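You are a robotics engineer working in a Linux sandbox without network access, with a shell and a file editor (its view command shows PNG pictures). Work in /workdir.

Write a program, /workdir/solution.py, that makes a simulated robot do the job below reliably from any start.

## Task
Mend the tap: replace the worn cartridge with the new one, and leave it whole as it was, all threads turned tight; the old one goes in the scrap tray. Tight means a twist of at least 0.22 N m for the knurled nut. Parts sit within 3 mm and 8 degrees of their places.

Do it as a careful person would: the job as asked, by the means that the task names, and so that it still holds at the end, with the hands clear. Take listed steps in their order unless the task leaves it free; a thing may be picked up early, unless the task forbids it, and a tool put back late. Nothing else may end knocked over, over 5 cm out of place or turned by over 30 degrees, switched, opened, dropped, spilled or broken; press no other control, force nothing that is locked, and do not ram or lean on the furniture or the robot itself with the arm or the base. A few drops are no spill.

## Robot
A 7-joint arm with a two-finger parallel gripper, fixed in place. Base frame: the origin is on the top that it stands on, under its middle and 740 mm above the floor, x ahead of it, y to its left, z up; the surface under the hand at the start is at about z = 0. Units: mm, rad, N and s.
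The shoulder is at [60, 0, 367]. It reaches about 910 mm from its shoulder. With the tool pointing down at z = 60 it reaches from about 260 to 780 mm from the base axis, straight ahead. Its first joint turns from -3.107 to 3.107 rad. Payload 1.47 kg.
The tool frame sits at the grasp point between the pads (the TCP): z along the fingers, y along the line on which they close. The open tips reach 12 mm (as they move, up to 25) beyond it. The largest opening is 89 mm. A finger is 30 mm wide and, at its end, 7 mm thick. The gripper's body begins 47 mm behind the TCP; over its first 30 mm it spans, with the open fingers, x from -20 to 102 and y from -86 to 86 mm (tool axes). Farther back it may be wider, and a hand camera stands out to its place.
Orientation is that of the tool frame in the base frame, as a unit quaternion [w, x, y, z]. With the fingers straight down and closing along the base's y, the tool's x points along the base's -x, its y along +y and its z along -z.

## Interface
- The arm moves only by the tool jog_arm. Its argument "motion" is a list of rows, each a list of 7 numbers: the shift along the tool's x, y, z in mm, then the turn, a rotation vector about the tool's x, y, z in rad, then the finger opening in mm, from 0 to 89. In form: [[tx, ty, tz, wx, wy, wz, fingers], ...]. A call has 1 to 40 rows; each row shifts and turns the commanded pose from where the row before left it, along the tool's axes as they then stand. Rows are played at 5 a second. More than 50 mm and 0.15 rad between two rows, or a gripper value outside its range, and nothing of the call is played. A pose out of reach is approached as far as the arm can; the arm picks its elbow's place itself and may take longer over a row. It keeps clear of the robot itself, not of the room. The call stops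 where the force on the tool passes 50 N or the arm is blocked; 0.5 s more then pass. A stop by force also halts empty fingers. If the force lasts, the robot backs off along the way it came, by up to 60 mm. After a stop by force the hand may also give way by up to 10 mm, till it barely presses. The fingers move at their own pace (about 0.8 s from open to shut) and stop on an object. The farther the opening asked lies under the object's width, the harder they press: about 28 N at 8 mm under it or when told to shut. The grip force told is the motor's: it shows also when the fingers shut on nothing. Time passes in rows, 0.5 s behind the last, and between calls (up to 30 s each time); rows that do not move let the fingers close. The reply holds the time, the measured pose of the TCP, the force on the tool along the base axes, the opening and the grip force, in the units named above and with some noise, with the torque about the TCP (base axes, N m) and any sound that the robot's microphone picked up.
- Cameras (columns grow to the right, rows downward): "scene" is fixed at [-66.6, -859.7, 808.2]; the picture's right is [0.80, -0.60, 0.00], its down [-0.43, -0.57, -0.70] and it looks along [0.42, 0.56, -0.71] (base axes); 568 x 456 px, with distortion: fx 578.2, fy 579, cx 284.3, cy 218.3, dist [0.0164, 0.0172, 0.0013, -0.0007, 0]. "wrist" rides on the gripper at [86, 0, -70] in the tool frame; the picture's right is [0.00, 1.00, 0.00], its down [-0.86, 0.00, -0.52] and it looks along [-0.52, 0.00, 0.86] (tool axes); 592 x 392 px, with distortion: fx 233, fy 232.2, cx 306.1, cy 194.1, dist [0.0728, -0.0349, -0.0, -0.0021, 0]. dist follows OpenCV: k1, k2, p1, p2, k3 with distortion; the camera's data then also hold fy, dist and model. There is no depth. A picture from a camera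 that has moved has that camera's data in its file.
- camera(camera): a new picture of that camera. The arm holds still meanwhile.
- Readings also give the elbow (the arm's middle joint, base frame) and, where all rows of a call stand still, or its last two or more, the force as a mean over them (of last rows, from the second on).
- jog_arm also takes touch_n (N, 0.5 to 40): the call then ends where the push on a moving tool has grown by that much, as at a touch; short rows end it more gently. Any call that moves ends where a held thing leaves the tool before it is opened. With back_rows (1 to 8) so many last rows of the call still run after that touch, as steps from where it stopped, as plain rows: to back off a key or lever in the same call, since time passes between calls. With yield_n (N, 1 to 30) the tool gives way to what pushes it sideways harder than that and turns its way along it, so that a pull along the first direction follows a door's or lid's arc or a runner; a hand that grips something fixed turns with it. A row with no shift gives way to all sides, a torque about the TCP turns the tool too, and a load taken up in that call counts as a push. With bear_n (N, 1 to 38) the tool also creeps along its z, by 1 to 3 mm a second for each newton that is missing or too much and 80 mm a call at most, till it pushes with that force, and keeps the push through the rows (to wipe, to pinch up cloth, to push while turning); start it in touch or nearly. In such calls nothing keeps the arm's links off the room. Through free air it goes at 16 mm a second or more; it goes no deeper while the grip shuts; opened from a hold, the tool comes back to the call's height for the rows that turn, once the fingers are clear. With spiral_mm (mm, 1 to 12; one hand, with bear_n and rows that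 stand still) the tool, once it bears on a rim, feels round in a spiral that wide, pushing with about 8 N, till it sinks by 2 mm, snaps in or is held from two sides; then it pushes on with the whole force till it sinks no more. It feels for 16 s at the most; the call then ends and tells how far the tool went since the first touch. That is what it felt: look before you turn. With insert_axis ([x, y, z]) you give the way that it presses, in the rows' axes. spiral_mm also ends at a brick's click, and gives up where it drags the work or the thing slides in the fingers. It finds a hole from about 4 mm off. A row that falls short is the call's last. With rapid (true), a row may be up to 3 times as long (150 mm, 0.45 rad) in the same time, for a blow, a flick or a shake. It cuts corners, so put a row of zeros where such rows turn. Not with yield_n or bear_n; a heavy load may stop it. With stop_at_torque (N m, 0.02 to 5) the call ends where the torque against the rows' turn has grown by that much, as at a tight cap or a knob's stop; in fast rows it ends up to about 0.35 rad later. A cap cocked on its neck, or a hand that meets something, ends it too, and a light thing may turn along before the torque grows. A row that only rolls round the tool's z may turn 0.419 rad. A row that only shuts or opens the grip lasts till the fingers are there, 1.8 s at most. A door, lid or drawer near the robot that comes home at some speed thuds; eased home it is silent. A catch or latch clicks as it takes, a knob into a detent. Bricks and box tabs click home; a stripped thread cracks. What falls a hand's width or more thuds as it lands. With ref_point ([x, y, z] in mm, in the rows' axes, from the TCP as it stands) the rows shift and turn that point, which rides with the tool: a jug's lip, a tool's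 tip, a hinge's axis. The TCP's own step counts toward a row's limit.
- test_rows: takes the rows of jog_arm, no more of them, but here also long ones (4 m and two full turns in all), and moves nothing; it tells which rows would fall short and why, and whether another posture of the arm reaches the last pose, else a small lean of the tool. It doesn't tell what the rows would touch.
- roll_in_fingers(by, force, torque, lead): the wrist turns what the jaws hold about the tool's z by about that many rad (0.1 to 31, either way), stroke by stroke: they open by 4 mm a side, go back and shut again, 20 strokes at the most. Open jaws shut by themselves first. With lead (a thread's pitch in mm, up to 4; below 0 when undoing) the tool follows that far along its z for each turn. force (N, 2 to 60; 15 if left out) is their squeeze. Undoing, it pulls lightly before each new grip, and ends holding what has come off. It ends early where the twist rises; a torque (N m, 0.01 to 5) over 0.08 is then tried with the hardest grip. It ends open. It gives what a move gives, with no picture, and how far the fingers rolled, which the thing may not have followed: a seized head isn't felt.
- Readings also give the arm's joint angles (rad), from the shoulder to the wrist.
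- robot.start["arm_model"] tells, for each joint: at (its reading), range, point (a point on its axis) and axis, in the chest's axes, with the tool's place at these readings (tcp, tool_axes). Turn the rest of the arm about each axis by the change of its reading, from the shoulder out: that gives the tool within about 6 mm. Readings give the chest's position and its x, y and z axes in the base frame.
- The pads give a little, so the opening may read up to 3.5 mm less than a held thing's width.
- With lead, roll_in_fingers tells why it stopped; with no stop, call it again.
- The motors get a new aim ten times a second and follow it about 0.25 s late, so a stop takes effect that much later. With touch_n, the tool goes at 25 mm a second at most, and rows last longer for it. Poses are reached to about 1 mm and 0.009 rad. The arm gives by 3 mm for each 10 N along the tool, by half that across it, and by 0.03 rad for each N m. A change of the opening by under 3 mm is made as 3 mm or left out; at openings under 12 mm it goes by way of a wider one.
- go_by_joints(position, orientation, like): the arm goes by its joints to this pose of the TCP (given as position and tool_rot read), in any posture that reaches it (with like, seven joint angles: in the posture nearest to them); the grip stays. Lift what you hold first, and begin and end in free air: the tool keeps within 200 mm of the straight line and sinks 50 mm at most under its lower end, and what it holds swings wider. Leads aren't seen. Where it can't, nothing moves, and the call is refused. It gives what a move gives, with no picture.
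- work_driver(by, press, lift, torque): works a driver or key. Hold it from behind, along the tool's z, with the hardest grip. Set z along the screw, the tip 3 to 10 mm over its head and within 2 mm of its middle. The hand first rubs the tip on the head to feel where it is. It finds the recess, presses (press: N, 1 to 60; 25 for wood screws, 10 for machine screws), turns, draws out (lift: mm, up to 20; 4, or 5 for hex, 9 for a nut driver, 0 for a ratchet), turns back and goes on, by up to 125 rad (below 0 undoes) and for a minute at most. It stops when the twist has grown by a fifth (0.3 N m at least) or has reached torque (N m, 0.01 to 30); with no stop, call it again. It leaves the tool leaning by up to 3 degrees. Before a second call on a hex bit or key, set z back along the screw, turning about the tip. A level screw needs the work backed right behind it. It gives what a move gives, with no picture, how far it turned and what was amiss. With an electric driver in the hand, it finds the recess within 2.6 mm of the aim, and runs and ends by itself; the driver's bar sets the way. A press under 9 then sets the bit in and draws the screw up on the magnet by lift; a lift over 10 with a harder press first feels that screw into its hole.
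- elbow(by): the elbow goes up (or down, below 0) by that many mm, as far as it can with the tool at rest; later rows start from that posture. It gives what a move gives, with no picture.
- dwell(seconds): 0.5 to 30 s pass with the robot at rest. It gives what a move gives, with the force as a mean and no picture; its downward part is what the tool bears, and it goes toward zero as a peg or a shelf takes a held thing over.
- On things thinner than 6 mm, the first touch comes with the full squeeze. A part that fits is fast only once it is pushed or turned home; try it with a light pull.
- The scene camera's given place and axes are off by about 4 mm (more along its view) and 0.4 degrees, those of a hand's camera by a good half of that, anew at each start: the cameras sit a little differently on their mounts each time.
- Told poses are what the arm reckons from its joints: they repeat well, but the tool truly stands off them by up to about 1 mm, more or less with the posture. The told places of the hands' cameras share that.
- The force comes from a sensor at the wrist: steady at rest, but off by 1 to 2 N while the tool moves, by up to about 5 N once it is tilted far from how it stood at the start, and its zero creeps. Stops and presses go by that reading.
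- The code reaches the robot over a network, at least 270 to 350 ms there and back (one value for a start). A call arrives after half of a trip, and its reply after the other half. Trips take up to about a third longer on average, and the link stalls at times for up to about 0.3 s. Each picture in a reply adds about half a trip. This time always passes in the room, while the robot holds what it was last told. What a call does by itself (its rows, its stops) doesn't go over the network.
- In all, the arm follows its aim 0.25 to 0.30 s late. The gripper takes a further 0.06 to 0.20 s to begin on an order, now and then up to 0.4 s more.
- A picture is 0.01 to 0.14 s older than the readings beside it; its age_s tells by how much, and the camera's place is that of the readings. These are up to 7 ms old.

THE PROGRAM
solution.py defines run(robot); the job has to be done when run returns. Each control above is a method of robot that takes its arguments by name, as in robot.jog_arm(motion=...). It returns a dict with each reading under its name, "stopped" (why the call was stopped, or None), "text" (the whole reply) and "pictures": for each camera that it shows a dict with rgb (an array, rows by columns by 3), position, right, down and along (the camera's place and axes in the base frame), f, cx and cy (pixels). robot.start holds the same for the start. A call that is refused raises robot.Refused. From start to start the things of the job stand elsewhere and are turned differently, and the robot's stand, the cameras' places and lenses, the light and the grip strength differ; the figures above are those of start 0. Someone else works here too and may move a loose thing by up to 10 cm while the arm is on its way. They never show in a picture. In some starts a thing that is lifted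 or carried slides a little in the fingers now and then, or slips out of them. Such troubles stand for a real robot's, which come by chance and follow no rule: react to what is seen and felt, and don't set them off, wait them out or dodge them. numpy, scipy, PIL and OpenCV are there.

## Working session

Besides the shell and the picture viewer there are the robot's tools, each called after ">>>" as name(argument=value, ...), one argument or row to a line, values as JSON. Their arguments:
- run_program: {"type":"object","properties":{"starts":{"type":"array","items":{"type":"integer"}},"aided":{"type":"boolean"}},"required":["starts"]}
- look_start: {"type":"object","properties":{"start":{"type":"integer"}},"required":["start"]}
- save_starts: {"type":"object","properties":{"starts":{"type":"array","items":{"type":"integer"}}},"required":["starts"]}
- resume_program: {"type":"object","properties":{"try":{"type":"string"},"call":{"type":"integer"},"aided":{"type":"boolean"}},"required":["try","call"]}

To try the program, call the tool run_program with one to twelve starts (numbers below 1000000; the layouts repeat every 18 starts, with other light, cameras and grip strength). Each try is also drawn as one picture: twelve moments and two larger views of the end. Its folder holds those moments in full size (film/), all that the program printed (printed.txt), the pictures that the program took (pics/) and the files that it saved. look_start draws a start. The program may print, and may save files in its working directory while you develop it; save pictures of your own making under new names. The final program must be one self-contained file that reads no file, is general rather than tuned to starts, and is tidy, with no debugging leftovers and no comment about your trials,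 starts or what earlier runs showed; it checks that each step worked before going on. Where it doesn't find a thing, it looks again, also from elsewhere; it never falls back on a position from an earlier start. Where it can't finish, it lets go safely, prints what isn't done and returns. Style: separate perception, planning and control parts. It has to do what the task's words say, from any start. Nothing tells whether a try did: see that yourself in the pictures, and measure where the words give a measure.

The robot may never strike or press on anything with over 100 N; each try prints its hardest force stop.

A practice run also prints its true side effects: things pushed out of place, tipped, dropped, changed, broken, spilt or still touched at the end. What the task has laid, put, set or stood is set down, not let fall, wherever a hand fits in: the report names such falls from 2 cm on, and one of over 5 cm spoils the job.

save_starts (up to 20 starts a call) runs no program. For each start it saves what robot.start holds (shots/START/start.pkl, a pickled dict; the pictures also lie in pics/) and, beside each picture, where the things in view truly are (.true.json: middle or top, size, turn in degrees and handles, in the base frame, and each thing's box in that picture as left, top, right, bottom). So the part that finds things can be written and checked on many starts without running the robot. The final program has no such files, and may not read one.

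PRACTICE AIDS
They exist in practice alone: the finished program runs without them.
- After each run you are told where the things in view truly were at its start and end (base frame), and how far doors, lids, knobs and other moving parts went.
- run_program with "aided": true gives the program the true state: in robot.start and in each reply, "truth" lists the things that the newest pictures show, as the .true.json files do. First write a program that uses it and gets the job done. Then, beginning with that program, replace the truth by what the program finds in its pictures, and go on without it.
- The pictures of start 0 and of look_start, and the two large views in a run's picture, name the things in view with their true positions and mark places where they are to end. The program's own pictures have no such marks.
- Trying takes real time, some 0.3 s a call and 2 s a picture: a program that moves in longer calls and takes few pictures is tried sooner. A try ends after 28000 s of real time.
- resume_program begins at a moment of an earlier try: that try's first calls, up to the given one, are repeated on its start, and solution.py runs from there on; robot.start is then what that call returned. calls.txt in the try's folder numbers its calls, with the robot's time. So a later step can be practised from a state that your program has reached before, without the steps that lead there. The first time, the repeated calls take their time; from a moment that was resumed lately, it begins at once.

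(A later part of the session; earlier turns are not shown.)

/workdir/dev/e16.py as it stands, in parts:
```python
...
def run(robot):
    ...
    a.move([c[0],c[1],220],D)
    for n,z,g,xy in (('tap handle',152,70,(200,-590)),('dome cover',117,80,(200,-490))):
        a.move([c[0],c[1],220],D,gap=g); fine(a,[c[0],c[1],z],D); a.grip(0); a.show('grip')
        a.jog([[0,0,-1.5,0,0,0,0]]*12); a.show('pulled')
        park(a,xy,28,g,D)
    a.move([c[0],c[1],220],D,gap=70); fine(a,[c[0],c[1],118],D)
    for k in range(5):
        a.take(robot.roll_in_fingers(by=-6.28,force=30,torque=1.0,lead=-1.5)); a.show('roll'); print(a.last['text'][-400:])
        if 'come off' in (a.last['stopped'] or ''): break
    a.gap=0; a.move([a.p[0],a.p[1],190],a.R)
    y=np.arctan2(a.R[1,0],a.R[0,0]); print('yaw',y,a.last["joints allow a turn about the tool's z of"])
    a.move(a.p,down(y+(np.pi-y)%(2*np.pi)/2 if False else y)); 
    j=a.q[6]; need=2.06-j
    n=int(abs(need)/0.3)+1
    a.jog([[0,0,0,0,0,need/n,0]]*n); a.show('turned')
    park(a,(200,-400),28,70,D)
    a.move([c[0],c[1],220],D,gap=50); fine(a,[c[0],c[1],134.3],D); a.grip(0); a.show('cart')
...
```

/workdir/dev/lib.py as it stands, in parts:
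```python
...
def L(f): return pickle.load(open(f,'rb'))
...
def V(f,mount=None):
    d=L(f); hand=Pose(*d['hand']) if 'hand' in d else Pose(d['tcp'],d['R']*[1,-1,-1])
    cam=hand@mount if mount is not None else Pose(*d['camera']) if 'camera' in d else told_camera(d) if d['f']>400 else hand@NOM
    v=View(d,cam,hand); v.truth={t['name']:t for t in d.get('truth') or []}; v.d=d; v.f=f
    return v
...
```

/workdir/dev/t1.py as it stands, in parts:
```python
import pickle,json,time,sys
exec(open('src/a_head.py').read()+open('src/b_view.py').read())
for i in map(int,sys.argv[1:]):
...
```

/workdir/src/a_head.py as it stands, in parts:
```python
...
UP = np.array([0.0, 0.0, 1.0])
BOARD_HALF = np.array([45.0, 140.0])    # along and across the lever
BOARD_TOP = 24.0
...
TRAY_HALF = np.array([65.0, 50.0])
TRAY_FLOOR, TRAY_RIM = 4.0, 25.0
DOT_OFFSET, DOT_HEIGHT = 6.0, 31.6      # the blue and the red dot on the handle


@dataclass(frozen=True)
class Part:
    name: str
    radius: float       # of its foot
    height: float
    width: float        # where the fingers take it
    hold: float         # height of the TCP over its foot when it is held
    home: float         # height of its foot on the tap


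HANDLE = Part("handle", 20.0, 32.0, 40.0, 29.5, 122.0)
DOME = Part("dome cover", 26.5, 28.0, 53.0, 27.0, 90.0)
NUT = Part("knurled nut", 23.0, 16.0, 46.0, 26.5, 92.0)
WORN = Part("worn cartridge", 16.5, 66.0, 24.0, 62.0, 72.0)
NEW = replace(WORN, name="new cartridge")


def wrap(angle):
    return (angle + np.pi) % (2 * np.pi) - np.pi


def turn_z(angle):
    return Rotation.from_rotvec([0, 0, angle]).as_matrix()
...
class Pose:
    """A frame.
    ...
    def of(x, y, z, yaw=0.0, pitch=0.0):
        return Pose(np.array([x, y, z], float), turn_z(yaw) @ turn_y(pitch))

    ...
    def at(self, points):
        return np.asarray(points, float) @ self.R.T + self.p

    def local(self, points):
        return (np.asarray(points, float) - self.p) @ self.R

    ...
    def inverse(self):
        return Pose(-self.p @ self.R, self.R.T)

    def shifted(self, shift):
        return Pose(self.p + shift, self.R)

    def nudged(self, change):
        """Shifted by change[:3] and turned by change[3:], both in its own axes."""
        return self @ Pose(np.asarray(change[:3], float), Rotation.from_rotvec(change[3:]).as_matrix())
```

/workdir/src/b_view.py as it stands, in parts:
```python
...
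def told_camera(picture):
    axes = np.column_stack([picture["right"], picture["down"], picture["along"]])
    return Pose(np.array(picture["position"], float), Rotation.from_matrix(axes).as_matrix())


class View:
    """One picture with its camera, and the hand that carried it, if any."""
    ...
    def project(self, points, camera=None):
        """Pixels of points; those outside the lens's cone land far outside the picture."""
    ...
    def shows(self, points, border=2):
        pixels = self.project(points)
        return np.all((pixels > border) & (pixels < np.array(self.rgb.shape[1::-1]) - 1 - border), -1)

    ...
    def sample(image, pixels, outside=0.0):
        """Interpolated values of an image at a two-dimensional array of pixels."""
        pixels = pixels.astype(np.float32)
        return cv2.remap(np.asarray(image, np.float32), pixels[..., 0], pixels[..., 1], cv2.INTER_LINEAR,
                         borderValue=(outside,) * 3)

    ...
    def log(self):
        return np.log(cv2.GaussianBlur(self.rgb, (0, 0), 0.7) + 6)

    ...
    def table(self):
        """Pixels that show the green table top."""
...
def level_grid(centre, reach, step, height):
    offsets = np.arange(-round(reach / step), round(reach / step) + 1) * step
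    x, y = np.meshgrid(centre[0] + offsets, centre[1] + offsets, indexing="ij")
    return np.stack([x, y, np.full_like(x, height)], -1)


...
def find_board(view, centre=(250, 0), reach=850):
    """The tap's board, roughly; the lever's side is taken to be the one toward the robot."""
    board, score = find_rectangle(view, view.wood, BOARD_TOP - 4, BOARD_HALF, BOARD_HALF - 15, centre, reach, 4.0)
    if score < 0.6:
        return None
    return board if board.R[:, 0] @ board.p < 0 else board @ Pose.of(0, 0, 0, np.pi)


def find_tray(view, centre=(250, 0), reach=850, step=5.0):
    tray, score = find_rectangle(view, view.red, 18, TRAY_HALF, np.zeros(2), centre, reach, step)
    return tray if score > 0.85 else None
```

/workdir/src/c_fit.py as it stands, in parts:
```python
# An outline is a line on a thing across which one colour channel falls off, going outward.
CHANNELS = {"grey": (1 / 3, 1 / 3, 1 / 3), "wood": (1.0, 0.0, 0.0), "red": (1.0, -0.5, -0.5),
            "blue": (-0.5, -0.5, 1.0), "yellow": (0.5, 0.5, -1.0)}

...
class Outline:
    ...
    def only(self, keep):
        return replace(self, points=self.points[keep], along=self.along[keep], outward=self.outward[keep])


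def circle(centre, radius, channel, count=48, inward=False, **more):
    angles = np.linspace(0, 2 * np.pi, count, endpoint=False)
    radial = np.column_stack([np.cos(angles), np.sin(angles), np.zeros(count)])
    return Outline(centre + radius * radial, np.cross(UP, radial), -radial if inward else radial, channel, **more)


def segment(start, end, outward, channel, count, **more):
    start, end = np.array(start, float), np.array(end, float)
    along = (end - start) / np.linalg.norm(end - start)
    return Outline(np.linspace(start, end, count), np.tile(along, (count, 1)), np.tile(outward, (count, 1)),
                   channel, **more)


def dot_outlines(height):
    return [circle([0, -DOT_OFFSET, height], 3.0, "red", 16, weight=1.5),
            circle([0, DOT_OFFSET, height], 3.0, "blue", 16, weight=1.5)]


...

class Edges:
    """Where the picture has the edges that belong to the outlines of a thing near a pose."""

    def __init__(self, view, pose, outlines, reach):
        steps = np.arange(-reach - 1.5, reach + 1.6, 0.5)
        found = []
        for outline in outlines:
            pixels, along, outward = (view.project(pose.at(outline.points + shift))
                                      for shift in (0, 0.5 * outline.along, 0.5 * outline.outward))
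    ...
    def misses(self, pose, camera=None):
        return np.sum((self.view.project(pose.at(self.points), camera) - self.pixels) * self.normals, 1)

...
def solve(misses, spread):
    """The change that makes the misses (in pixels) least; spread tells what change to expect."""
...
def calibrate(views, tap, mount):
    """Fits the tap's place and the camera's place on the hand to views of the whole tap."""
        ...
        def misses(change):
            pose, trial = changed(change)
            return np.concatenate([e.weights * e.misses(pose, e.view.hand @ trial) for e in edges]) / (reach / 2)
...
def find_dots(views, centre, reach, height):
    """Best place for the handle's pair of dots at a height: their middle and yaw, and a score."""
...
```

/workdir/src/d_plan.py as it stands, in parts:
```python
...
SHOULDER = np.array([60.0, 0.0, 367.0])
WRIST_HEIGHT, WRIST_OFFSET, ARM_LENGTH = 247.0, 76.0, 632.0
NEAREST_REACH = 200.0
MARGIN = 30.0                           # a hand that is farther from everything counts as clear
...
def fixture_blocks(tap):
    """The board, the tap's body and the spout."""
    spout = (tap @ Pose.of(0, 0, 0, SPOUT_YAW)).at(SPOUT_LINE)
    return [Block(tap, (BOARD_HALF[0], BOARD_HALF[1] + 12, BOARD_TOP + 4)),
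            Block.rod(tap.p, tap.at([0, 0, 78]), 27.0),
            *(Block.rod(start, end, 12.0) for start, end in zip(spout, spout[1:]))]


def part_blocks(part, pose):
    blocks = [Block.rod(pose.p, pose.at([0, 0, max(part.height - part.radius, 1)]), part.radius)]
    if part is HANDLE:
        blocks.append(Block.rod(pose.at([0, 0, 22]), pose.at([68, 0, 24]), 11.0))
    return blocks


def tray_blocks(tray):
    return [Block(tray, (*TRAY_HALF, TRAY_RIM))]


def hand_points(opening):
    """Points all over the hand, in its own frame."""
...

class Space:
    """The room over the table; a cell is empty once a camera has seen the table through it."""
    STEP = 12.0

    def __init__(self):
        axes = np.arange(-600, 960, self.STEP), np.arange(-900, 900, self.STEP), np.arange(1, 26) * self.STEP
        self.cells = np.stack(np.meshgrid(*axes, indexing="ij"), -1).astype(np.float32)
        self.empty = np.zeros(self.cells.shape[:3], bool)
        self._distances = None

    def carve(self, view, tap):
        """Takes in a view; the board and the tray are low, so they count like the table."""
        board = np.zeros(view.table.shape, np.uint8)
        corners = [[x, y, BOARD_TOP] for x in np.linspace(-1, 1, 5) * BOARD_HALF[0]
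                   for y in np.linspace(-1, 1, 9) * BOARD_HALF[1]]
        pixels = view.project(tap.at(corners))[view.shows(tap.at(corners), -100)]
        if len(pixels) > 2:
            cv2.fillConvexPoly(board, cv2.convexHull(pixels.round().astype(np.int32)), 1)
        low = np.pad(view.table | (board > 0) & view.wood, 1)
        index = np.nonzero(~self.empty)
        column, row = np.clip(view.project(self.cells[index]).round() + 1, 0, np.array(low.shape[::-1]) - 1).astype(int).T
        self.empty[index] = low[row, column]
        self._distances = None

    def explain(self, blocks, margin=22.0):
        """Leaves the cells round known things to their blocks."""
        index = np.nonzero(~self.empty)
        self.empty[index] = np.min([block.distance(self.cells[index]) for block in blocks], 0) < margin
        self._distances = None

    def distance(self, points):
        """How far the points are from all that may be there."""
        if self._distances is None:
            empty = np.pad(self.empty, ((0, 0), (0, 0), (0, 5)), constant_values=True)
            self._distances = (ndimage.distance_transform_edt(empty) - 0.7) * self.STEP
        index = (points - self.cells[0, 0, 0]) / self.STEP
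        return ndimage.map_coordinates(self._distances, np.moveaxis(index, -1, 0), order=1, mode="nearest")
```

View /tmp/m.png

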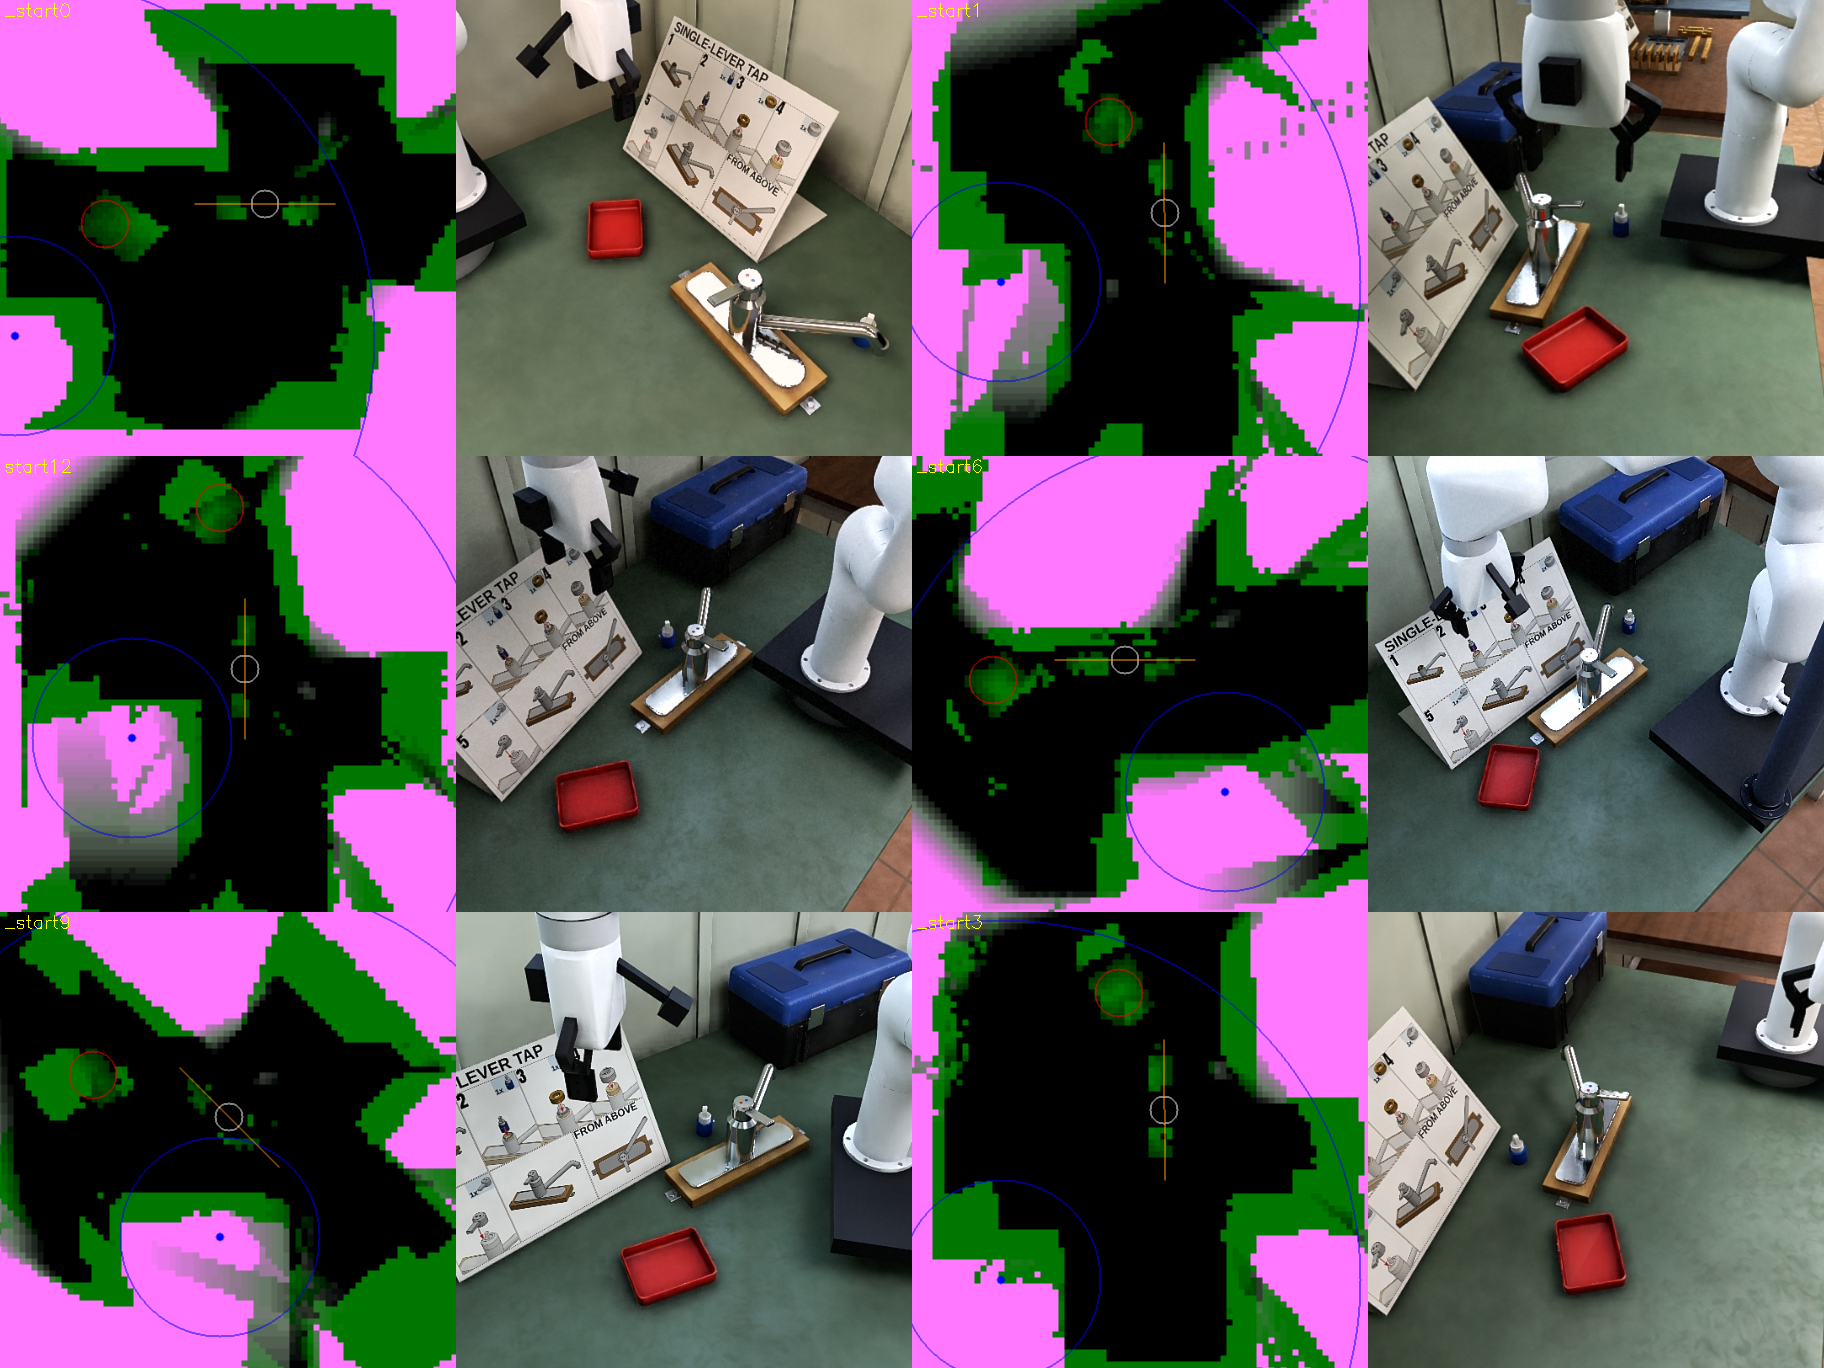

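```bash
cd /workdir; df -h . | tail -1; du -sh runs; ls runs/020_start3/pics | head; cat runs/020_start3/printed.txt | tail -20 | cut -c1-400; grep -h "spiral\|bear_n" dev/e1[0-6].py | cut -c1-220 | head -14
```

```text
/dev/vda        252G  2.7G   79G   4% /
1.3G	runs
000_scene.json
000_scene.png
000_wrist.json
000_wrist.png
002_wrist.json
002_wrist.png
005_wrist.json
005_wrist.png
007_wrist.json
007_wrist.png
                a.jog([[0,0,0,0,0,w,0]]*5,bear_n=5,yield_n=1.5); a.show('   dither'); tail(a)
        a.jog([[0,0,0,0,0,0,0]]*5,bear_n=f); a.show('push %s'%f); tail(a); print([k for k in a.last])
            if f>5: a.jog([[0,0,0,0,0,0,0]]*5,bear_n=f,yield_n=1.5); a.show('bear'); tail(a); print(zz(a,n))
            a.jog([[0,0,0,0,0,0,pg]]*10,bear_n=f); a.show('bear %s'%f); print(a.last['text'][-200:]); print([k for k in a.last]); print(zz(a,n))
        a.jog([[0,0,0,0,0,0,0]]*8,bear_n=f,yield_n=1.5); a.show('bear %s'%f); print(zz(a,n))
    a.jog([[0,0,0,0,0,0,0]]*10,bear_n=28); a.show('bear'); print(zz(a,n))
```

```bash
cd /workdir; python3 - <<'E'
s=open('src/a_head.py').read()
old=s[s.index('@dataclass(frozen=True)\nclass Part'):s.index('def wrap')]
new='''@dataclass(frozen=True)
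class Part:
    name: str
    radius: float       # of its foot
    height: float
    width: float        # where the fingers take it
    opening: float      # of the fingers before they take it
    hold: float         # height of the TCP over its foot when it is held
    home: float         # height of its foot on the whole tap
    entry: float        # height of its foot where it first meets the tap
    rest: float         # height of its foot when it is put on, but not yet pressed or screwed home


HANDLE = Part("handle", 20.0, 32.0, 40.0, 70.0, 29.5, 122.0, 138.0, 123.5)
DOME = Part("dome cover", 26.5, 28.0, 53.0, 80.0, 27.0, 90.0, 110.0, 91.5)
NUT = Part("knurled nut", 23.0, 16.0, 46.0, 72.0, 26.5, 92.0, 108.0, 96.7)
WORN = Part("worn cartridge", 16.5, 66.0, 24.0, 50.0, 62.0, 72.0, 102.0, 72.0)
NEW = replace(WORN, name="new cartridge")
CARTRIDGES = (WORN, NEW)


'''
open('src/a_head.py','w').write(s.replace(old,new))

s=open('src/c_fit.py').read()
s=s.replace('''CHANNELS = {"grey": (1 / 3, 1 / 3, 1 / 3), "wood": (1.0, 0.0, 0.0), "red": (1.0, -0.5, -0.5),
            "blue": (-0.5, -0.5, 1.0), "yellow": (0.5, 0.5, -1.0)}''','''CHANNELS = {"grey": (1 / 3, 1 / 3, 1 / 3), "wood": (1.0, 0.0, 0.0), "steel": (0.0, 0.0, 1.0), "red": (1.0, -0.5, -0.5),
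            "blue": (-0.5, -0.5, 1.0), "yellow": (0.5, 0.5, -1.0), "brown": (1.0, -1.0, 0.0)}''')
s=s.replace('''class Edges:''','''def cartridge_outlines(part, eye):
    """The visible arcs of the foot, the shoulder and the collar, and the body's flanks."""
    colour = "blue" if part is NEW else "brown"
    toward = np.append(eye[:2], 0) / np.hypot(*eye[:2])
    across = np.cross(UP, toward)
    slant = np.hypot(*eye[:2]) / (eye[2] - 32)

    def arc(outline, low, high):
        facing = outline.points @ toward / np.hypot(*outline.points[0, :2])
        return outline.only((low <= facing) & (facing <= high))
    outlines = [arc(circle([0, 0, 0], 16.5, colour), 0.3, 1)] if slant > 0.2 else [circle([0, 0, 32], 16.5, colour)]
    if slant > 0.2:
        outlines += [segment(sign * 16.5 * across + 4 * UP, sign * 16.5 * across + 28 * UP, sign * across, colour, 8)
                     for sign in (-1, 1)]
    if part is NEW:
        outlines.append(arc(circle([0, 0, 32], 12.0, colour, inward=True), 0.3, 1))
    return outlines + [arc(circle([0, 0, 48], 12.0, "grey", either_way=True), -0.85, -0.1)]


def part_outlines(part, eye):
    """What can be seen of a part from eye, which is given in the part's own frame."""
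    if part is HANDLE:
        lever = [segment([45, y, 27], [70, y, 29], [0, np.sign(y), 0], "grey", 8, either_way=True, weight=0.5)
                 for y in (-8.5, 8.5)]
        return dot_outlines(DOT_HEIGHT) + [circle([0, 0, 31.5], 18.5, "grey", 32, either_way=True, weight=0.5)] + lever
    if part is DOME:
        return [circle([0, 0, 28], 13.0, "steel", inward=True), circle([0, 0, 28], 18.5, "grey", either_way=True)]
    if part is NUT:
        return [circle([0, 0, 16], 12.75, "yellow", inward=True), circle([0, 0, 16], 23.0, "yellow")]
    return cartridge_outlines(part, eye)


class Edges:''')
s+='''

# How far a part may be from where it is thought to be: shifts and turns in the hand's axes.
STANDING = (4, 4, 0, 0, 0, 0.1)
ON_AXIS = (0, 0, 4, 0, 0, 0.1)
IN_FINGERS = (2, 1, 4, 0, 0.05, 0.03)


def fit_part(view, part, pose, spread, reaches=(5, 2.5, 1.5)):
    """Draws a part's pose onto its edges in a view; returns the pose and how well it is borne out."""
    spread = np.array(spread, float) * [1, 1, 1, 1, 1, part is HANDLE]
    for reach in reaches:
        edges = Edges(view, pose, part_outlines(part, pose.local(view.camera.p)), reach)
        frame = Pose(pose.at(UP * part.height), view.hand.R)
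        within = frame.inverse() @ pose
        change = solve(lambda c: edges.weights * edges.misses(frame.nudged(c) @ within) / max(reach / 2, 1), spread)
        pose = frame.nudged(change) @ within
    return pose, edges.support(pose)


def round_marks(view, part, centre, reach, ground):
    """A few places where the view shows the colours of a round part that stands on the ground."""
    if part is NUT:
        image, height, inside, outside = view.yellow, 16, (14, 21), (32, 40)
    elif part is DOME:
        image, height, inside, outside = view.log[..., 2], 28, (14, 17.5), (0, 10)
    else:
        image, height, inside, outside = view.blue if part is NEW else view.wood, 18, (0, 16), (38, 46)
    grid = level_grid(centre, reach + 40, 1.5, ground + height)
    radius = np.linalg.norm(level_grid((0, 0), 48, 1.5, 0), axis=-1)
    plus, minus = ((low <= radius) & (radius <= high) for low, high in (inside, outside))
    score = fftconvolve(view.sample(image, view.project(grid)), plus / plus.sum() - minus / minus.sum(), "same")
    peaks = (score == ndimage.maximum_filter(score, 21)) & (score > 0.15) & view.shows(grid, 8)
    peaks &= np.linalg.norm(grid[..., :2] - centre[:2], axis=-1) < reach
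    return [Pose.of(*point[:2], ground) for point in grid[peaks][np.argsort(-score[peaks])[:6]]]


def find_part(view, part, centre, reach, ground):
    """A part that stands on the ground within reach of centre: its pose and support, or None and 0."""
    if part is HANDLE:
        dots, score = find_dots([view], centre, reach, ground + DOT_HEIGHT)
        guesses = [dots.shifted(-UP * DOT_HEIGHT)] if score > 0.12 else []
    else:
        guesses = round_marks(view, part, centre, reach, ground)
    fits = [fit_part(view, part, guess, STANDING) for guess in guesses]
    return max(fits, key=lambda fit: fit[1], default=(None, 0.0))


def find_lug(views, pose):
    """The new cartridge's pose with x along its lug, a white block on the blue body, and a score."""
    yaws = np.radians(np.arange(0, 360, 2))
    radial = np.column_stack([np.cos(yaws), np.sin(yaws), 0 * yaws])
    total, weights = 0.0, 0.3
    for view in views:
        points = pose.p + radial[:, None] * np.array([17.5, 18.5, 19.0, 19.0])[:, None] + np.outer([28, 28, 26, 23], UP)
        light = view.sample(view.rgb[..., 0], view.project(points)).mean(1)
        middle, sides = ndimage.uniform_filter1d(light, 5, mode="wrap"), ndimage.uniform_filter1d(light, 3, mode="wrap")
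        contrast = np.log((middle + 15) / (np.maximum(np.roll(sides, 9), np.roll(sides, -9)) + 15))
        sight = view.camera.p - points[:, 0]
        distance = np.linalg.norm(sight, axis=1)
        weight = (np.sum(sight * radial, 1) / distance > -0.15) * view.shows(points[:, 0]) * (200 / distance) ** 2
        total, weights = total + weight * contrast, weights + weight
    score = total / weights
    return Pose.of(*pose.p, yaws[score.argmax()]), score.max()
'''
open('src/c_fit.py','w').write(s)

s=open('src/d_plan.py').read()
old=s[s.index('class Space:'):]
new='''class Space:
    """The room over the table; a cell is empty once a camera has seen the table through it."""
    STEP = 12.0
    OVERHANG = 10       # layers in which a thing may stand out over empty cells

    def __init__(self):
        axes = np.arange(-600, 960, self.STEP), np.arange(-900, 900, self.STEP), np.arange(1, 25) * self.STEP
        self.cells = np.stack(np.meshgrid(*axes, indexing="ij"), -1).astype(np.float32)
        self.empty = np.zeros(self.cells.shape[:3], bool)
        self._distances = None

    def carve(self, view, tap):
        """Takes in a view; the board and the tray are low, so they count like the table."""
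        low = (view.table | view.red).astype(np.uint8)
        board = tap.at([[x * BOARD_HALF[0], y * BOARD_HALF[1], BOARD_TOP]
                        for x in np.linspace(-1, 1, 5) for y in np.linspace(-1, 1, 9)])
        pixels = view.project(board[view.shows(board)])
        if len(pixels) > 2:
            cv2.fillConvexPoly(low, cv2.convexHull(pixels.round().astype(np.int32)), 1)
        low = np.pad(low, 1)
        index = np.nonzero(~self.empty)
        cells = self.cells[index]
        column, row = np.clip(view.project(cells).round() + 1, 0, np.array(low.shape[::-1]) - 1).astype(int).T
        sight = view.camera.p - cells
        self.empty[index] = (low[row, column] > 0) & (sight[:, 2] > 0.5 * np.hypot(sight[:, 0], sight[:, 1]))
        self._distances = None

    def explain(self, blocks, margin=22.0):
        """Leaves the cells round known things to their blocks."""
        index = np.nonzero(~self.empty)
        self.empty[index] = np.min([block.distance(self.cells[index]) for block in blocks], 0) < margin
        self._distances = None

    def distance(self, points):
        """How far the points are from all that may be there."""
        if self._distances is None:
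            layers = np.arange(self.empty.shape[2] + 5)
            heights = np.where(self.empty.any(-1), self.empty.argmax(-1), self.empty.shape[2])
            taken = layers < ndimage.grey_closing(heights, 3)[..., None]
            taken[..., :self.OVERHANG] |= ~self.empty[..., :self.OVERHANG]
            taken = ndimage.binary_opening(taken, np.ones((2, 2, 1)))
            self._distances = (ndimage.distance_transform_edt(~taken) - 0.7) * self.STEP
        index = (points - self.cells[0, 0, 0]) / self.STEP
        return ndimage.map_coordinates(self._distances, np.moveaxis(index, -1, 0), order=1, mode="nearest")


def heading(point):
    return np.arctan2(point[1] - SHOULDER[1], point[0] - SHOULDER[0])


def radius_of(point):
    return np.hypot(*(point - SHOULDER)[:2])


def polar(direction, radius, height):
    return np.array([SHOULDER[0] + radius * np.cos(direction), SHOULDER[1] + radius * np.sin(direction), height])


def wrist_roll(hand):
    """About where the last joint stands for a hand pose."""
    return wrap(heading(hand.p) - hand.yaw)


def overreach(hand):
    """By how much a hand pose is too far for the arm."""
    wrist = hand.at(UP * WRIST_HEIGHT) - SHOULDER
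    along = wrist @ hand.R[:, 2]
    return np.hypot(np.linalg.norm(wrist - along * hand.R[:, 2]) - WRIST_OFFSET, along) - ARM_LENGTH


def in_reach(hand):
    return overreach(hand) < 0 and radius_of(hand.at(UP * WRIST_HEIGHT)) > NEAREST_REACH


def drawn_in(hand, nearest=0.0):
    """The pose, shifted toward or from the arm's axis until the arm reaches it."""
    outward = polar(heading(hand.p), 1, 0) - polar(0, 0, 0)
    hand = hand.shifted(outward * max(nearest - radius_of(hand.p), 0))
    while overreach(hand) > 0 and radius_of(hand.p) > 300:
        hand = hand.shifted(-outward * (overreach(hand) + 0.5))
    return hand


def at_height(hand, height):
    return hand.shifted(UP * (height - hand.p[2]))


def line(start, goal, step):
    """Poses on the straight way."""
    turn, lean = wrap(goal.yaw - start.yaw), goal.pitch - start.pitch
    count = int(np.ceil(max(np.linalg.norm(goal.p - start.p) / step, (abs(turn) + abs(lean)) / 0.125, 1)))
    return [Pose.of(*(start.p + share * (goal.p - start.p)), start.yaw + share * turn, start.pitch + share * lean)
            for share in np.arange(1, count + 1) / count]


def sweep(start, roll, goal, height):
    """Poses on a level arc round the arm's axis; the hand turns the way that its last joint allows."""
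    swing, lean = wrap(heading(goal.p) - heading(start.p)), goal.pitch - start.pitch
    near, far = radius_of(start.p), radius_of(goal.p)
    turn = swing + roll - wrist_roll(goal)
    turn += wrap(goal.yaw - start.yaw - turn)
    count = int(np.ceil(max(np.hypot(far - near, swing * max(near, far)) / 35, (abs(turn) + abs(lean)) / 0.125, 1)))
    return [drawn_in(Pose.of(*polar(heading(start.p) + share * swing, near + share * (far - near), height),
                             start.yaw + share * turn, start.pitch + share * lean))
            for share in np.arange(count + 1) / count]


def grasp_pose(part, place, yaw, pitch=0.0):
    """The hand on a part that stands at place; it leans about the middle of its pads."""
    return Pose.of(*place.at(UP * (part.hold - 18)), yaw, pitch) @ Pose.of(0, 0, 18)


class Planner:
    """Knows where things are, and chooses hand poses and ways that keep clear of them."""
    YAWS = np.radians(np.arange(0, 360, 15))
    LEANS = (0.0, 0.12, -0.12, 0.22, -0.22, 0.35, -0.35)
    TRAVEL_HEIGHTS = (205.0, 240.0, 290.0, 345.0)

    def __init__(self):
        self.space = Space()
        self.tap = self.tray = None
        self.places = {}        # of the parts that are not in the hand

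    def home(self, part):
        return self.tap.shifted(UP * part.home)

    def on_tap(self, place):
        return np.hypot(*(place.p - self.tap.p)[:2]) < 15 and place.p[2] > 60

    def in_tray(self, point, margin=0.0):
        return self.tray is not None and np.all(np.abs(self.tray.local(point)[:2]) < TRAY_HALF - margin)

    def ground(self, point):
        """The height that a loose part stands at."""
        if np.all(np.abs(self.tap.local(point)[:2]) < BOARD_HALF):
            return BOARD_TOP
        return TRAY_FLOOR if self.in_tray(point) else 0.0

    def blocks(self, without=None):
        blocks = fixture_blocks(self.tap) + (tray_blocks(self.tray) if self.tray else [])
        return blocks + [block for part, place in self.places.items() if part is not without
                         for block in part_blocks(part, place)]

    def crowding(self, hands, points, blocks):
        """A cost that is 0 where the points, riding with the hand poses, are clear of everything."""
        points = np.array([hand.at(points) for hand in hands])
        unseen = np.clip(1 - self.space.distance(points) / MARGIN, 0, 1)
        known = np.min([block.distance(points) for block in blocks], 0) if blocks else np.full(unseen.shape, MARGIN)
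        costs = unseen ** 2 + np.clip(1 - known / MARGIN, 0, 1) ** 2 + 10 * np.clip(8 - known, 0, 10)
        return costs.sum(1).max()

    def cost(self, hand, points, blocks):
        """How bad it is to bring the hand down to a pose."""
        if not in_reach(hand):
            return np.inf
        way = [hand.shifted(UP * lift) for lift in (0, 35, 70)]
        return self.crowding(way, points, blocks) + roll_cost(hand) + 40 * abs(hand.pitch)

    def tap_pose(self, part, yaws):
        """The hand on a part that sits on the tap, with the best of the yaws from the lever."""
        hands = [grasp_pose(part, self.home(part), self.tap.yaw + yaw) for yaw in yaws]
        return min(hands, key=lambda hand: self.cost(hand, hand_points(part.opening), []))

    def grasps(self, part):
        """Hand poses for a loose part, the best first."""
        place, points, blocks = self.places[part], hand_points(part.opening), self.blocks(without=part)
        yaws = place.yaw + (np.array([0, np.pi]) if part is HANDLE else self.YAWS)

        def cost(hand):
            fitting = at_height(self.tap @ place.inverse() @ hand, part.home + part.hold)
            keyed = part in (HANDLE, NEW)
            return self.cost(hand, points, blocks) + keyed * min(self.cost(fitting, points, []), 20)
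        return ranked([grasp_pose(part, place, yaw, lean) for yaw in yaws for lean in self.LEANS], cost)

    def parkings(self, part, held):
        """Hand poses that stand a held part on free table near the tap, the best first."""
        spots = level_grid(self.tap.p, 420, 20.0, 12.0).reshape(-1, 3)
        blocks = self.blocks()
        room = np.min([self.space.distance(spots)] + [block.distance(spots) for block in blocks], 0)
        outward = np.hypot(*(spots - SHOULDER).T[:2])
        worth = (np.linalg.norm(spots - self.tap.p, axis=1) + 6 * np.clip(95 - room, 0, None)
                 + 3 * np.clip(np.abs(outward - 460) - 170, 0, None))
        points = np.concatenate([hand_points(part.opening), held.at(part_points(part))])
        hands = {}
        for index in np.argsort(worth)[:25]:
            for yaw in self.YAWS[::2]:
                hands[Pose.of(*spots[index, :2], 0, yaw) @ upright(held).inverse()] = worth[index]
        return ranked(hands, lambda hand: self.cost(hand, points, blocks) + hands[hand] / 50)

    def scrappings(self, held):
        """Hand poses that stand the held cartridge in the tray, the best first."""
        points, blocks = hand_points(WORN.opening), self.blocks()
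        hands = {}
        for x in (-1, 0, 1):
            for y in (-1, 0, 1):
                spot = self.tray.at([*(TRAY_HALF - 32) * [x, y], TRAY_FLOOR])
                for yaw in self.YAWS[::2]:
                    for lean in self.LEANS[:5]:
                        hands[Pose.of(*spot, yaw, lean) @ upright(held).inverse()] = abs(x) + abs(y)
        return ranked(hands, lambda hand: self.cost(hand, points, blocks) + hands[hand])

    def route(self, start, roll, goal, points):
        """The lowest clear way: straight up, across, and down to the goal."""
        blocks = self.blocks() if self.tap else []
        ways = []
        for height in self.TRAVEL_HEIGHTS[0 if self.tap else -1:]:
            height = max(height, goal.p[2])
            across = sweep(start, roll, goal, height)
            ways.append((self.crowding(across, points, blocks) + height / 200, across))
        across = min(ways, key=lambda way: way[0])[1]
        up = [drawn_in(pose) for pose in line(start, at_height(start, across[0].p[2]), 25.0)]
        down = [drawn_in(pose) for pose in line(at_height(goal, across[0].p[2]), goal, 25.0)]
        return up + across[1:] + down

    def lookout(self, point, height, roll=0.0):
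        """A hand pose from which the camera shows a point and what is round it."""
        return drawn_in(Pose.of(*point[:2], height, heading(point) - roll), nearest=260.0)


def roll_cost(hand):
    roll = abs(wrist_roll(hand))
    return 0.2 * roll + 60 * max(roll - 2.4, 0) ** 2


def upright(held):
    """A part's pose in the hand, without the turn about its own axis."""
    return Pose.of(*held.p, 0, np.arctan2(held.R[0, 2], held.R[2, 2]))


def ranked(hands, cost):
    costs = {hand: cost(hand) for hand in hands}
    return sorted((hand for hand in costs if np.isfinite(costs[hand])), key=costs.get)
'''
s=s.replace(old,new)
s=s.replace('''def tray_blocks''','''def part_points(part):
    """Points on the underside of a part."""
    foot = circle([0, 0, 0], part.radius, "grey", 8).points
    return np.concatenate([foot, np.linspace([30, 0, 20], [75, 0, 22], 4)]) if part is HANDLE else foot


def tray_blocks''')
open('src/d_plan.py','w').write(s)
E
cat > src/e_arm.py <<'E'


# ======================================================================================
# Control
# ======================================================================================

FLIP = np.array([1.0, -1.0, -1.0])      # between the hand's axes and the robot's tool axes


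class Trouble(Exception):
    """A step did not work."""


class Dropped(Trouble):
    """The held part has left the fingers."""


class Arm:
    """Moves the hand between poses, and notices when it is stopped or loses what it holds."""

    def __init__(self, robot):
        self.robot = robot
        self.opening = 89.0
        self.holding = None
        self.sounds = []
        self._note(robot.start)
        self.mount = self.pose.inverse() @ told_camera(robot.start["pictures"]["wrist"])

    def _note(self, reply):
        w, x, y, z = reply["tool_rot"]
        self.pose = Pose(np.array(reply["position"], float), Rotation.from_quat([x, y, z, w]).as_matrix() * FLIP)
        self.gap = reply["finger_gap"]
        self.roll = reply["joint angles"][6]
        self.stopped = reply["stopped"] or ""
        if reply.get("heard"):
            self.sounds.append(str(reply["heard"]))
        if self.holding and ("left the tool" in self.stopped or self.gap < 0.5 * self.holding.width):
            part, self.holding = self.holding, None
            raise Dropped(f"the {part.name} slipped out of the fingers")
        return self.stopped

    def heard(self, sound):
        """Whether that sound came since the last time of asking."""
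        sounds, self.sounds = self.sounds, []
        return any(sound in text for text in sounds)

    def look(self, camera="wrist"):
        reply = self.robot.camera(camera=camera)
        self._note(reply)
        picture = reply["pictures"][camera]
        return View(picture, self.pose @ self.mount, self.pose) if camera == "wrist" else View(picture, told_camera(picture))

    def _rows(self, poses):
        rows, before = [], self.pose
        for pose in poses:
            step = before.inverse() @ pose
            turn = Rotation.from_matrix(step.R).as_rotvec()
            rows.append([*map(float, step.p * FLIP), *map(float, turn * FLIP), self.opening])
            before = pose
        return rows

    def _play(self, rows, **options):
        for first in range(0, len(rows), 40):
            if self._note(self.robot.jog_arm(motion=rows[first:first + 40], **options)):
                break
        return self.stopped

    def _still(self, count=1):
        return [[0, 0, 0, 0, 0, 0, self.opening]] * count

    def reaches(self, poses):
        sparse = poses[::-1][::int(np.ceil(len(poses) / 30))][::-1]
        return not self.robot.test_rows(motion=self._rows(sparse)).get("would fall short")

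    def follow(self, poses):
        """Goes through the poses and comes to rest."""
        steps, before = [], self.pose
        for pose in poses:
            steps += line(before, pose, 45.0)
            before = pose
        if self._play(self._rows(steps) + self._still()):
            raise Trouble(f"the arm was {self.stopped}")

    def move(self, goal, step=30.0):
        self.follow(line(self.pose, goal, step))

    def rise(self, by, step=20.0):
        self.follow([drawn_in(pose) for pose in line(self.pose, self.pose.shifted(UP * by), step)])

    def feel(self, goal, touch, step=5.0, **options):
        """Goes straight toward the goal until it touches something; tells whether it did."""
        return bool(self._play(self._rows(line(self.pose, goal, step)) + self._still(), touch_n=touch, **options))

    def settle(self, goal, tolerance=0.35):
        """Creeps the last bit onto a pose."""
        for _ in range(5):
            miss = goal.p - self.pose.p
            if np.hypot(*miss[:2]) < tolerance and abs(miss[2]) < 0.8 and abs(wrap(goal.yaw - self.pose.yaw)) < 0.012:
                break
            self.move(goal)

    def fingers(self, opening):
        self.opening = float(opening)
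        self._play(self._still())

    def grip(self, part):
        """Shuts the fingers on a part."""
        self.fingers(0)
        self._play(self._still(2))
        if abs(self.gap - part.width + 1.5) > 3.5:
            raise Trouble(f"the fingers did not close on the {part.name}")
        self.holding = part

    def release(self, opening):
        self.holding = None
        self.fingers(opening)

    def press(self, force):
        self._play(self._still(10), bear_n=force)

    def wiggle(self, turn):
        """Turns the held part about the hand's axis while it bears lightly on what is under it."""
        count = int(np.ceil(abs(turn) / 0.02))
        self._play([[0, 0, 0, 0, 0, -turn / count, self.opening]] * count, bear_n=5, yield_n=1.5)

    def feel_round(self):
        """Lets a held part that bears on a rim find its way in."""
        self._play(self._still(5), bear_n=9, spiral_mm=3)

    def screw(self, turn, force, torque):
        """Turns the nut between the jaws, clockwise if turn is above 0; returns why it stopped."""
        lead = float(np.sign(turn) * THREAD_PITCH)
        return self._note(self.robot.roll_in_fingers(by=turn, force=force, torque=torque, lead=lead))
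E
cat > src/f_job.py <<'E'


# ======================================================================================
# The job
# ======================================================================================

SURE = 0.5              # the support from which a part counts as seen
TRIES = 5


class Job:
    def __init__(self, robot):
        self.robot = robot
        self.arm = Arm(robot)
        self.plan = Planner()
        self.views = []             # recent ones of the wrist camera
        self.held = None            # pose of the held part in the hand
        self.gripped = None         # the same as a free fit told it when the part was gripped

    # ---------------------------------------------------------------- looking and going

    def look(self):
        view = self.arm.look()
        self.views = self.views[-7:] + [view]
        if self.plan.tap and view.hand.p[2] > 130:
            self.plan.space.carve(view, self.plan.tap)
        return view

    def route(self, goal):
        points = hand_points(self.arm.gap)
        if self.arm.holding:
            points = np.concatenate([points, self.held.at(part_points(self.arm.holding))])
        return self.plan.route(self.arm.pose, self.arm.roll, goal, points)

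    def travel(self, goal):
        self.arm.follow(self.route(goal))

    def above(self, hand):
        """The pose over a hand pose from which it is looked at and approached."""
        return drawn_in(at_height(hand, max(hand.p[2] + 60, 180)))

    def choose(self, hands):
        """The first of the hand poses that the arm can get to."""
        for hand in hands[:12]:
            if self.arm.reaches(self.route(self.above(hand)) + [hand]):
                return hand
        raise Trouble("the arm reaches no fitting pose")

    def descend(self, hand):
        if self.arm.feel(hand, touch=7):
            raise Trouble("something is in the hand's way")

    def survey(self):
        """Finds the tap and the tray, sets the camera right and maps the room."""
        self.plan = Planner()
        scene = self.arm.look("scene")
        board = find_board(scene) or self.seek(find_board)
        side = np.sign(wrist_roll(board))
        views = []
        for x, y, z, yaw in ((20, 0, 345, 0), (60, 130, 345, 1.3), (90, -130, 345, 2.4), (0, 0, 250, 1.4), (0, 0, 195, 0)):
            hand = Pose.of(*board.at([x, y * side, z]), board.yaw + side * yaw)
            self.travel(drawn_in(hand, nearest=280.0 if z > 300 else 0.0))
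            views.append(self.look())
        dots, score = find_dots(views[-2:], board.p, 45, HANDLE.home + DOT_HEIGHT)
        flipped = abs(wrap(dots.yaw - board.yaw)) > np.pi / 2
        tap, mount, support = calibrate(views, Pose.of(*dots.p[:2], 0, board.yaw + np.pi * flipped), self.arm.mount)
        if score < 0.12 or support < SURE:
            raise Trouble("the tap was not made out")
        self.arm.mount, self.plan.tap = mount, tap
        self.plan.places = {part: self.plan.home(part) for part in (HANDLE, DOME, NUT, WORN)}
        self.plan.tray = find_tray(scene)
        for view in [scene] + views:
            self.plan.space.carve(view, tap)
        self.plan.space.explain(self.plan.blocks())
        self.spot(NEW, views, tap.p, 420)

    def seek(self, finder):
        """Looks over the whole table, with both cameras, for the board or the tray."""
        start = heading(self.arm.pose.p)
        for direction in sorted(np.arange(-1.6, 1.7, 0.8), key=lambda direction: abs(direction - start)):
            self.travel(self.plan.lookout(polar(direction, 430, 0), 345, roll=2.4))
            found = finder(self.look()) or finder(self.arm.look("scene"))
            if found:
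                return found
        raise Trouble("the tap or the tray was not found")

    def spot(self, part, views, centre, reach):
        """Notes where the views show a loose part; tells whether they do."""
        found = []
        for view in views:
            place, support = find_part(view, part, centre, reach, 0.0)
            if place is None or support < SURE or self.plan.ground(place.p):
                for ground in (TRAY_FLOOR, BOARD_TOP):
                    place, support = find_part(view, part, centre, reach, ground)
                    if place is not None and self.plan.ground(place.p) == ground and support >= SURE:
                        break
                else:
                    continue
            found.append((support / np.linalg.norm(view.camera.p - place.p), place))
        if found:
            self.plan.places[part] = max(found, key=lambda entry: entry[0])[1]
            self.plan.space.explain(part_blocks(part, self.plan.places[part]))
        return bool(found)

    def search(self, part):
        """Finds a loose part: round where it was last seen, then all round the tap."""
        centres = [self.plan.places[part].p] if part in self.plan.places else []
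        stations = [(centre, 200, roll) for centre in centres for roll in (0.0, 2.2, -2.2)]
        stations += [(self.plan.tap.at([x, y, 0]), 290, roll) for roll in (0.0, 2.2)
                     for x, y in ((0, 0), (150, 180), (150, -180), (-100, -200), (-100, 200), (330, 0))]
        for centre, height, roll in stations:
            self.travel(self.plan.lookout(centre, height, roll))
            if self.spot(part, [self.look()], centre, height):
                return
        self.plan.places.pop(part, None)
        raise Trouble(f"the {part.name} was not found")

    def see_lug(self):
        """Looks straight down on the new cartridge to see which way its lug points."""
        for roll in (0.0, 2.0, -2.0):
            hand = Pose.of(*self.plan.places[NEW].p[:2], 190, heading(self.plan.places[NEW].p) - roll)
            self.travel(drawn_in(hand @ Pose.of(-self.arm.mount.p[0], 0, 0), nearest=240.0))
            view = self.look()
            if not self.spot(NEW, [view], self.plan.places[NEW].p, 130):
                self.search(NEW)
                continue
            place, score = find_lug([view], self.plan.places[NEW])
            self.plan.places[NEW] = place
            if score > 0.25:
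                return
        raise Trouble("the lug of the new cartridge was not seen")

    def note_grip(self, part, place):
        """Shuts the fingers on a part that stands at about place, and sees how it lies in them."""
        self.arm.grip(part)
        del self.plan.places[part]
        view = self.look()
        centred = place.shifted(-view.hand.R[:, 1] * view.hand.local(place.at(UP * part.hold))[1])
        seen, support = fit_part(view, part, centred, STANDING)
        place = seen if support >= SURE and not self.plan.on_tap(place) else centred
        self.held = view.hand.inverse() @ place
        self.gripped = view.hand.inverse() @ fit_part(view, part, place, IN_FINGERS)[0]
        return view

    def check_hold(self):
        """Sees whether the held part has slid in the fingers, and returns its pose in the room."""
        part, view = self.arm.holding, self.look()
        seen, support = fit_part(view, part, view.hand @ self.gripped, IN_FINGERS, reaches=(8, 5, 2.5, 1.5))
        seen = view.hand.inverse() @ seen
        slide = seen @ self.gripped.inverse()
        if support >= SURE and (np.linalg.norm(seen.p - self.gripped.p) > 1.5 or slide.tilt > 0.035):
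            self.held, self.gripped = slide @ self.held, seen
        return view.hand @ self.held

    # ---------------------------------------------------------------- taking and setting down

    def take_loose(self, part):
        """Picks up a part that stands on the table."""
        if part not in self.plan.places:
            self.search(part)
        if part is NEW:
            self.see_lug()
        for _ in range(TRIES):
            hand = self.choose(self.plan.grasps(part))
            self.arm.fingers(part.opening)
            self.travel(self.above(hand))
            if self.close_in(part, hand):
                self.note_grip(part, self.plan.places[part])
                self.arm.rise(40, step=8.0)
                return
        raise Trouble(f"the {part.name} does not stay in its place")

    def close_in(self, part, hand):
        """Brings the open fingers down round a part, looking on the way; False if it has moved."""
        for lift in (part.height + 28 - part.hold + 20, 0.0, None):
            before = self.plan.places[part]
            view = self.look()
            place, support = fit_part(view, part, before, STANDING)
            if support < SURE or np.linalg.norm(place.p - before.p) > 8:
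                self.arm.move(self.above(hand))
                if not self.spot(part, [self.look()], before.p, 150):
                    self.search(part)
                if part is NEW:
                    self.see_lug()
                return False
            self.plan.places[part] = place
            hand = grasp_pose(part, place, hand.yaw + wrap(place.yaw - before.yaw), hand.pitch)
            if lift is not None:
                self.descend(hand.shifted(UP * lift))
        self.arm.settle(hand, tolerance=0.7)
        return True

    def take_from_tap(self, part, yaws):
        """Grips a part on the tap; the fingers centre on it, which tells the tap's axis better."""
        hand = self.plan.tap_pose(part, yaws)
        self.arm.fingers(part.opening)
        self.travel(self.above(hand))
        self.descend(hand)
        self.arm.settle(hand)
        view = self.note_grip(part, self.plan.places[part])
        return view

    def set_down(self, hand):
        """Lowers the held part until it stands, and lets go."""
        part = self.arm.holding
        self.descend(hand.shifted(UP * 14))
        for touch in (3, 4, 6):
            self.arm.feel(hand.shifted(-UP * 6), touch, step=1.5)
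            place = self.check_hold()
            if place.p[2] < self.plan.ground(place.p) + 3 + part.radius * np.sin(place.tilt):
                break
        else:
            raise Trouble(f"the {part.name} did not come down to the table")
        self.plan.places[part] = Pose.of(*place.p[:2], self.plan.ground(place.p), place.yaw)
        self.arm.release(part.opening)
        self.arm.rise(part.height + 45 - part.hold)

    def park(self):
        """Stands the held part on free table."""
        part = self.arm.holding
        for _ in range(TRIES):
            hand = self.choose(self.plan.parkings(part, self.held))
            self.travel(self.above(hand))
            view, spot = self.look(), (hand @ self.held).p
            if self.is_bare(view, spot):
                return self.set_down(hand)
            self.plan.avoided.append(spot)
        raise Trouble(f"no room was found for the {part.name}")

    def is_bare(self, view, spot):
        return True

    # ---------------------------------------------------------------- the steps

    def pull_off(self, part):
        """Pulls the handle or the dome off the tap and parks it."""
        if not self.plan.on_tap(self.plan.places[part]):
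            return
        view = self.take_from_tap(part, (0, np.pi) if part is HANDLE else (np.pi / 2, -np.pi / 2))
        self.plan.tap = at_height(Pose((view.hand @ self.held).p, self.plan.tap.R), 0)
        if part is DOME:
            seen, support = fit_part(view, part, self.plan.home(part), STANDING)
            bias = view.hand.R.T @ (seen.p - self.plan.home(part).p)
            if support >= SURE and np.linalg.norm(bias) < 3:
                self.arm.mount = self.arm.mount.shifted(-bias)
                self.gripped = self.gripped.shifted(-bias)
        self.arm.rise(18, step=1.5)
        self.lift_clear()
        self.park()

    def lift_clear(self):
        self.arm.rise(150 - (self.arm.pose @ self.held).p[2], step=5.0)

    def unscrew(self):
        if not self.plan.on_tap(self.plan.places[NUT]):
            return
        hand = self.plan.tap_pose(NUT, self.plan.YAWS)
        self.arm.fingers(NUT.opening)
        self.travel(self.above(hand))
        self.descend(hand)
        self.arm.settle(hand)
        self.arm.opening = 0.0
        for _ in range(8):
            if "come off" in self.arm.screw(-2 * np.pi, force=30, torque=1.0):
                break
        else:
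            raise Trouble("the nut does not come off")
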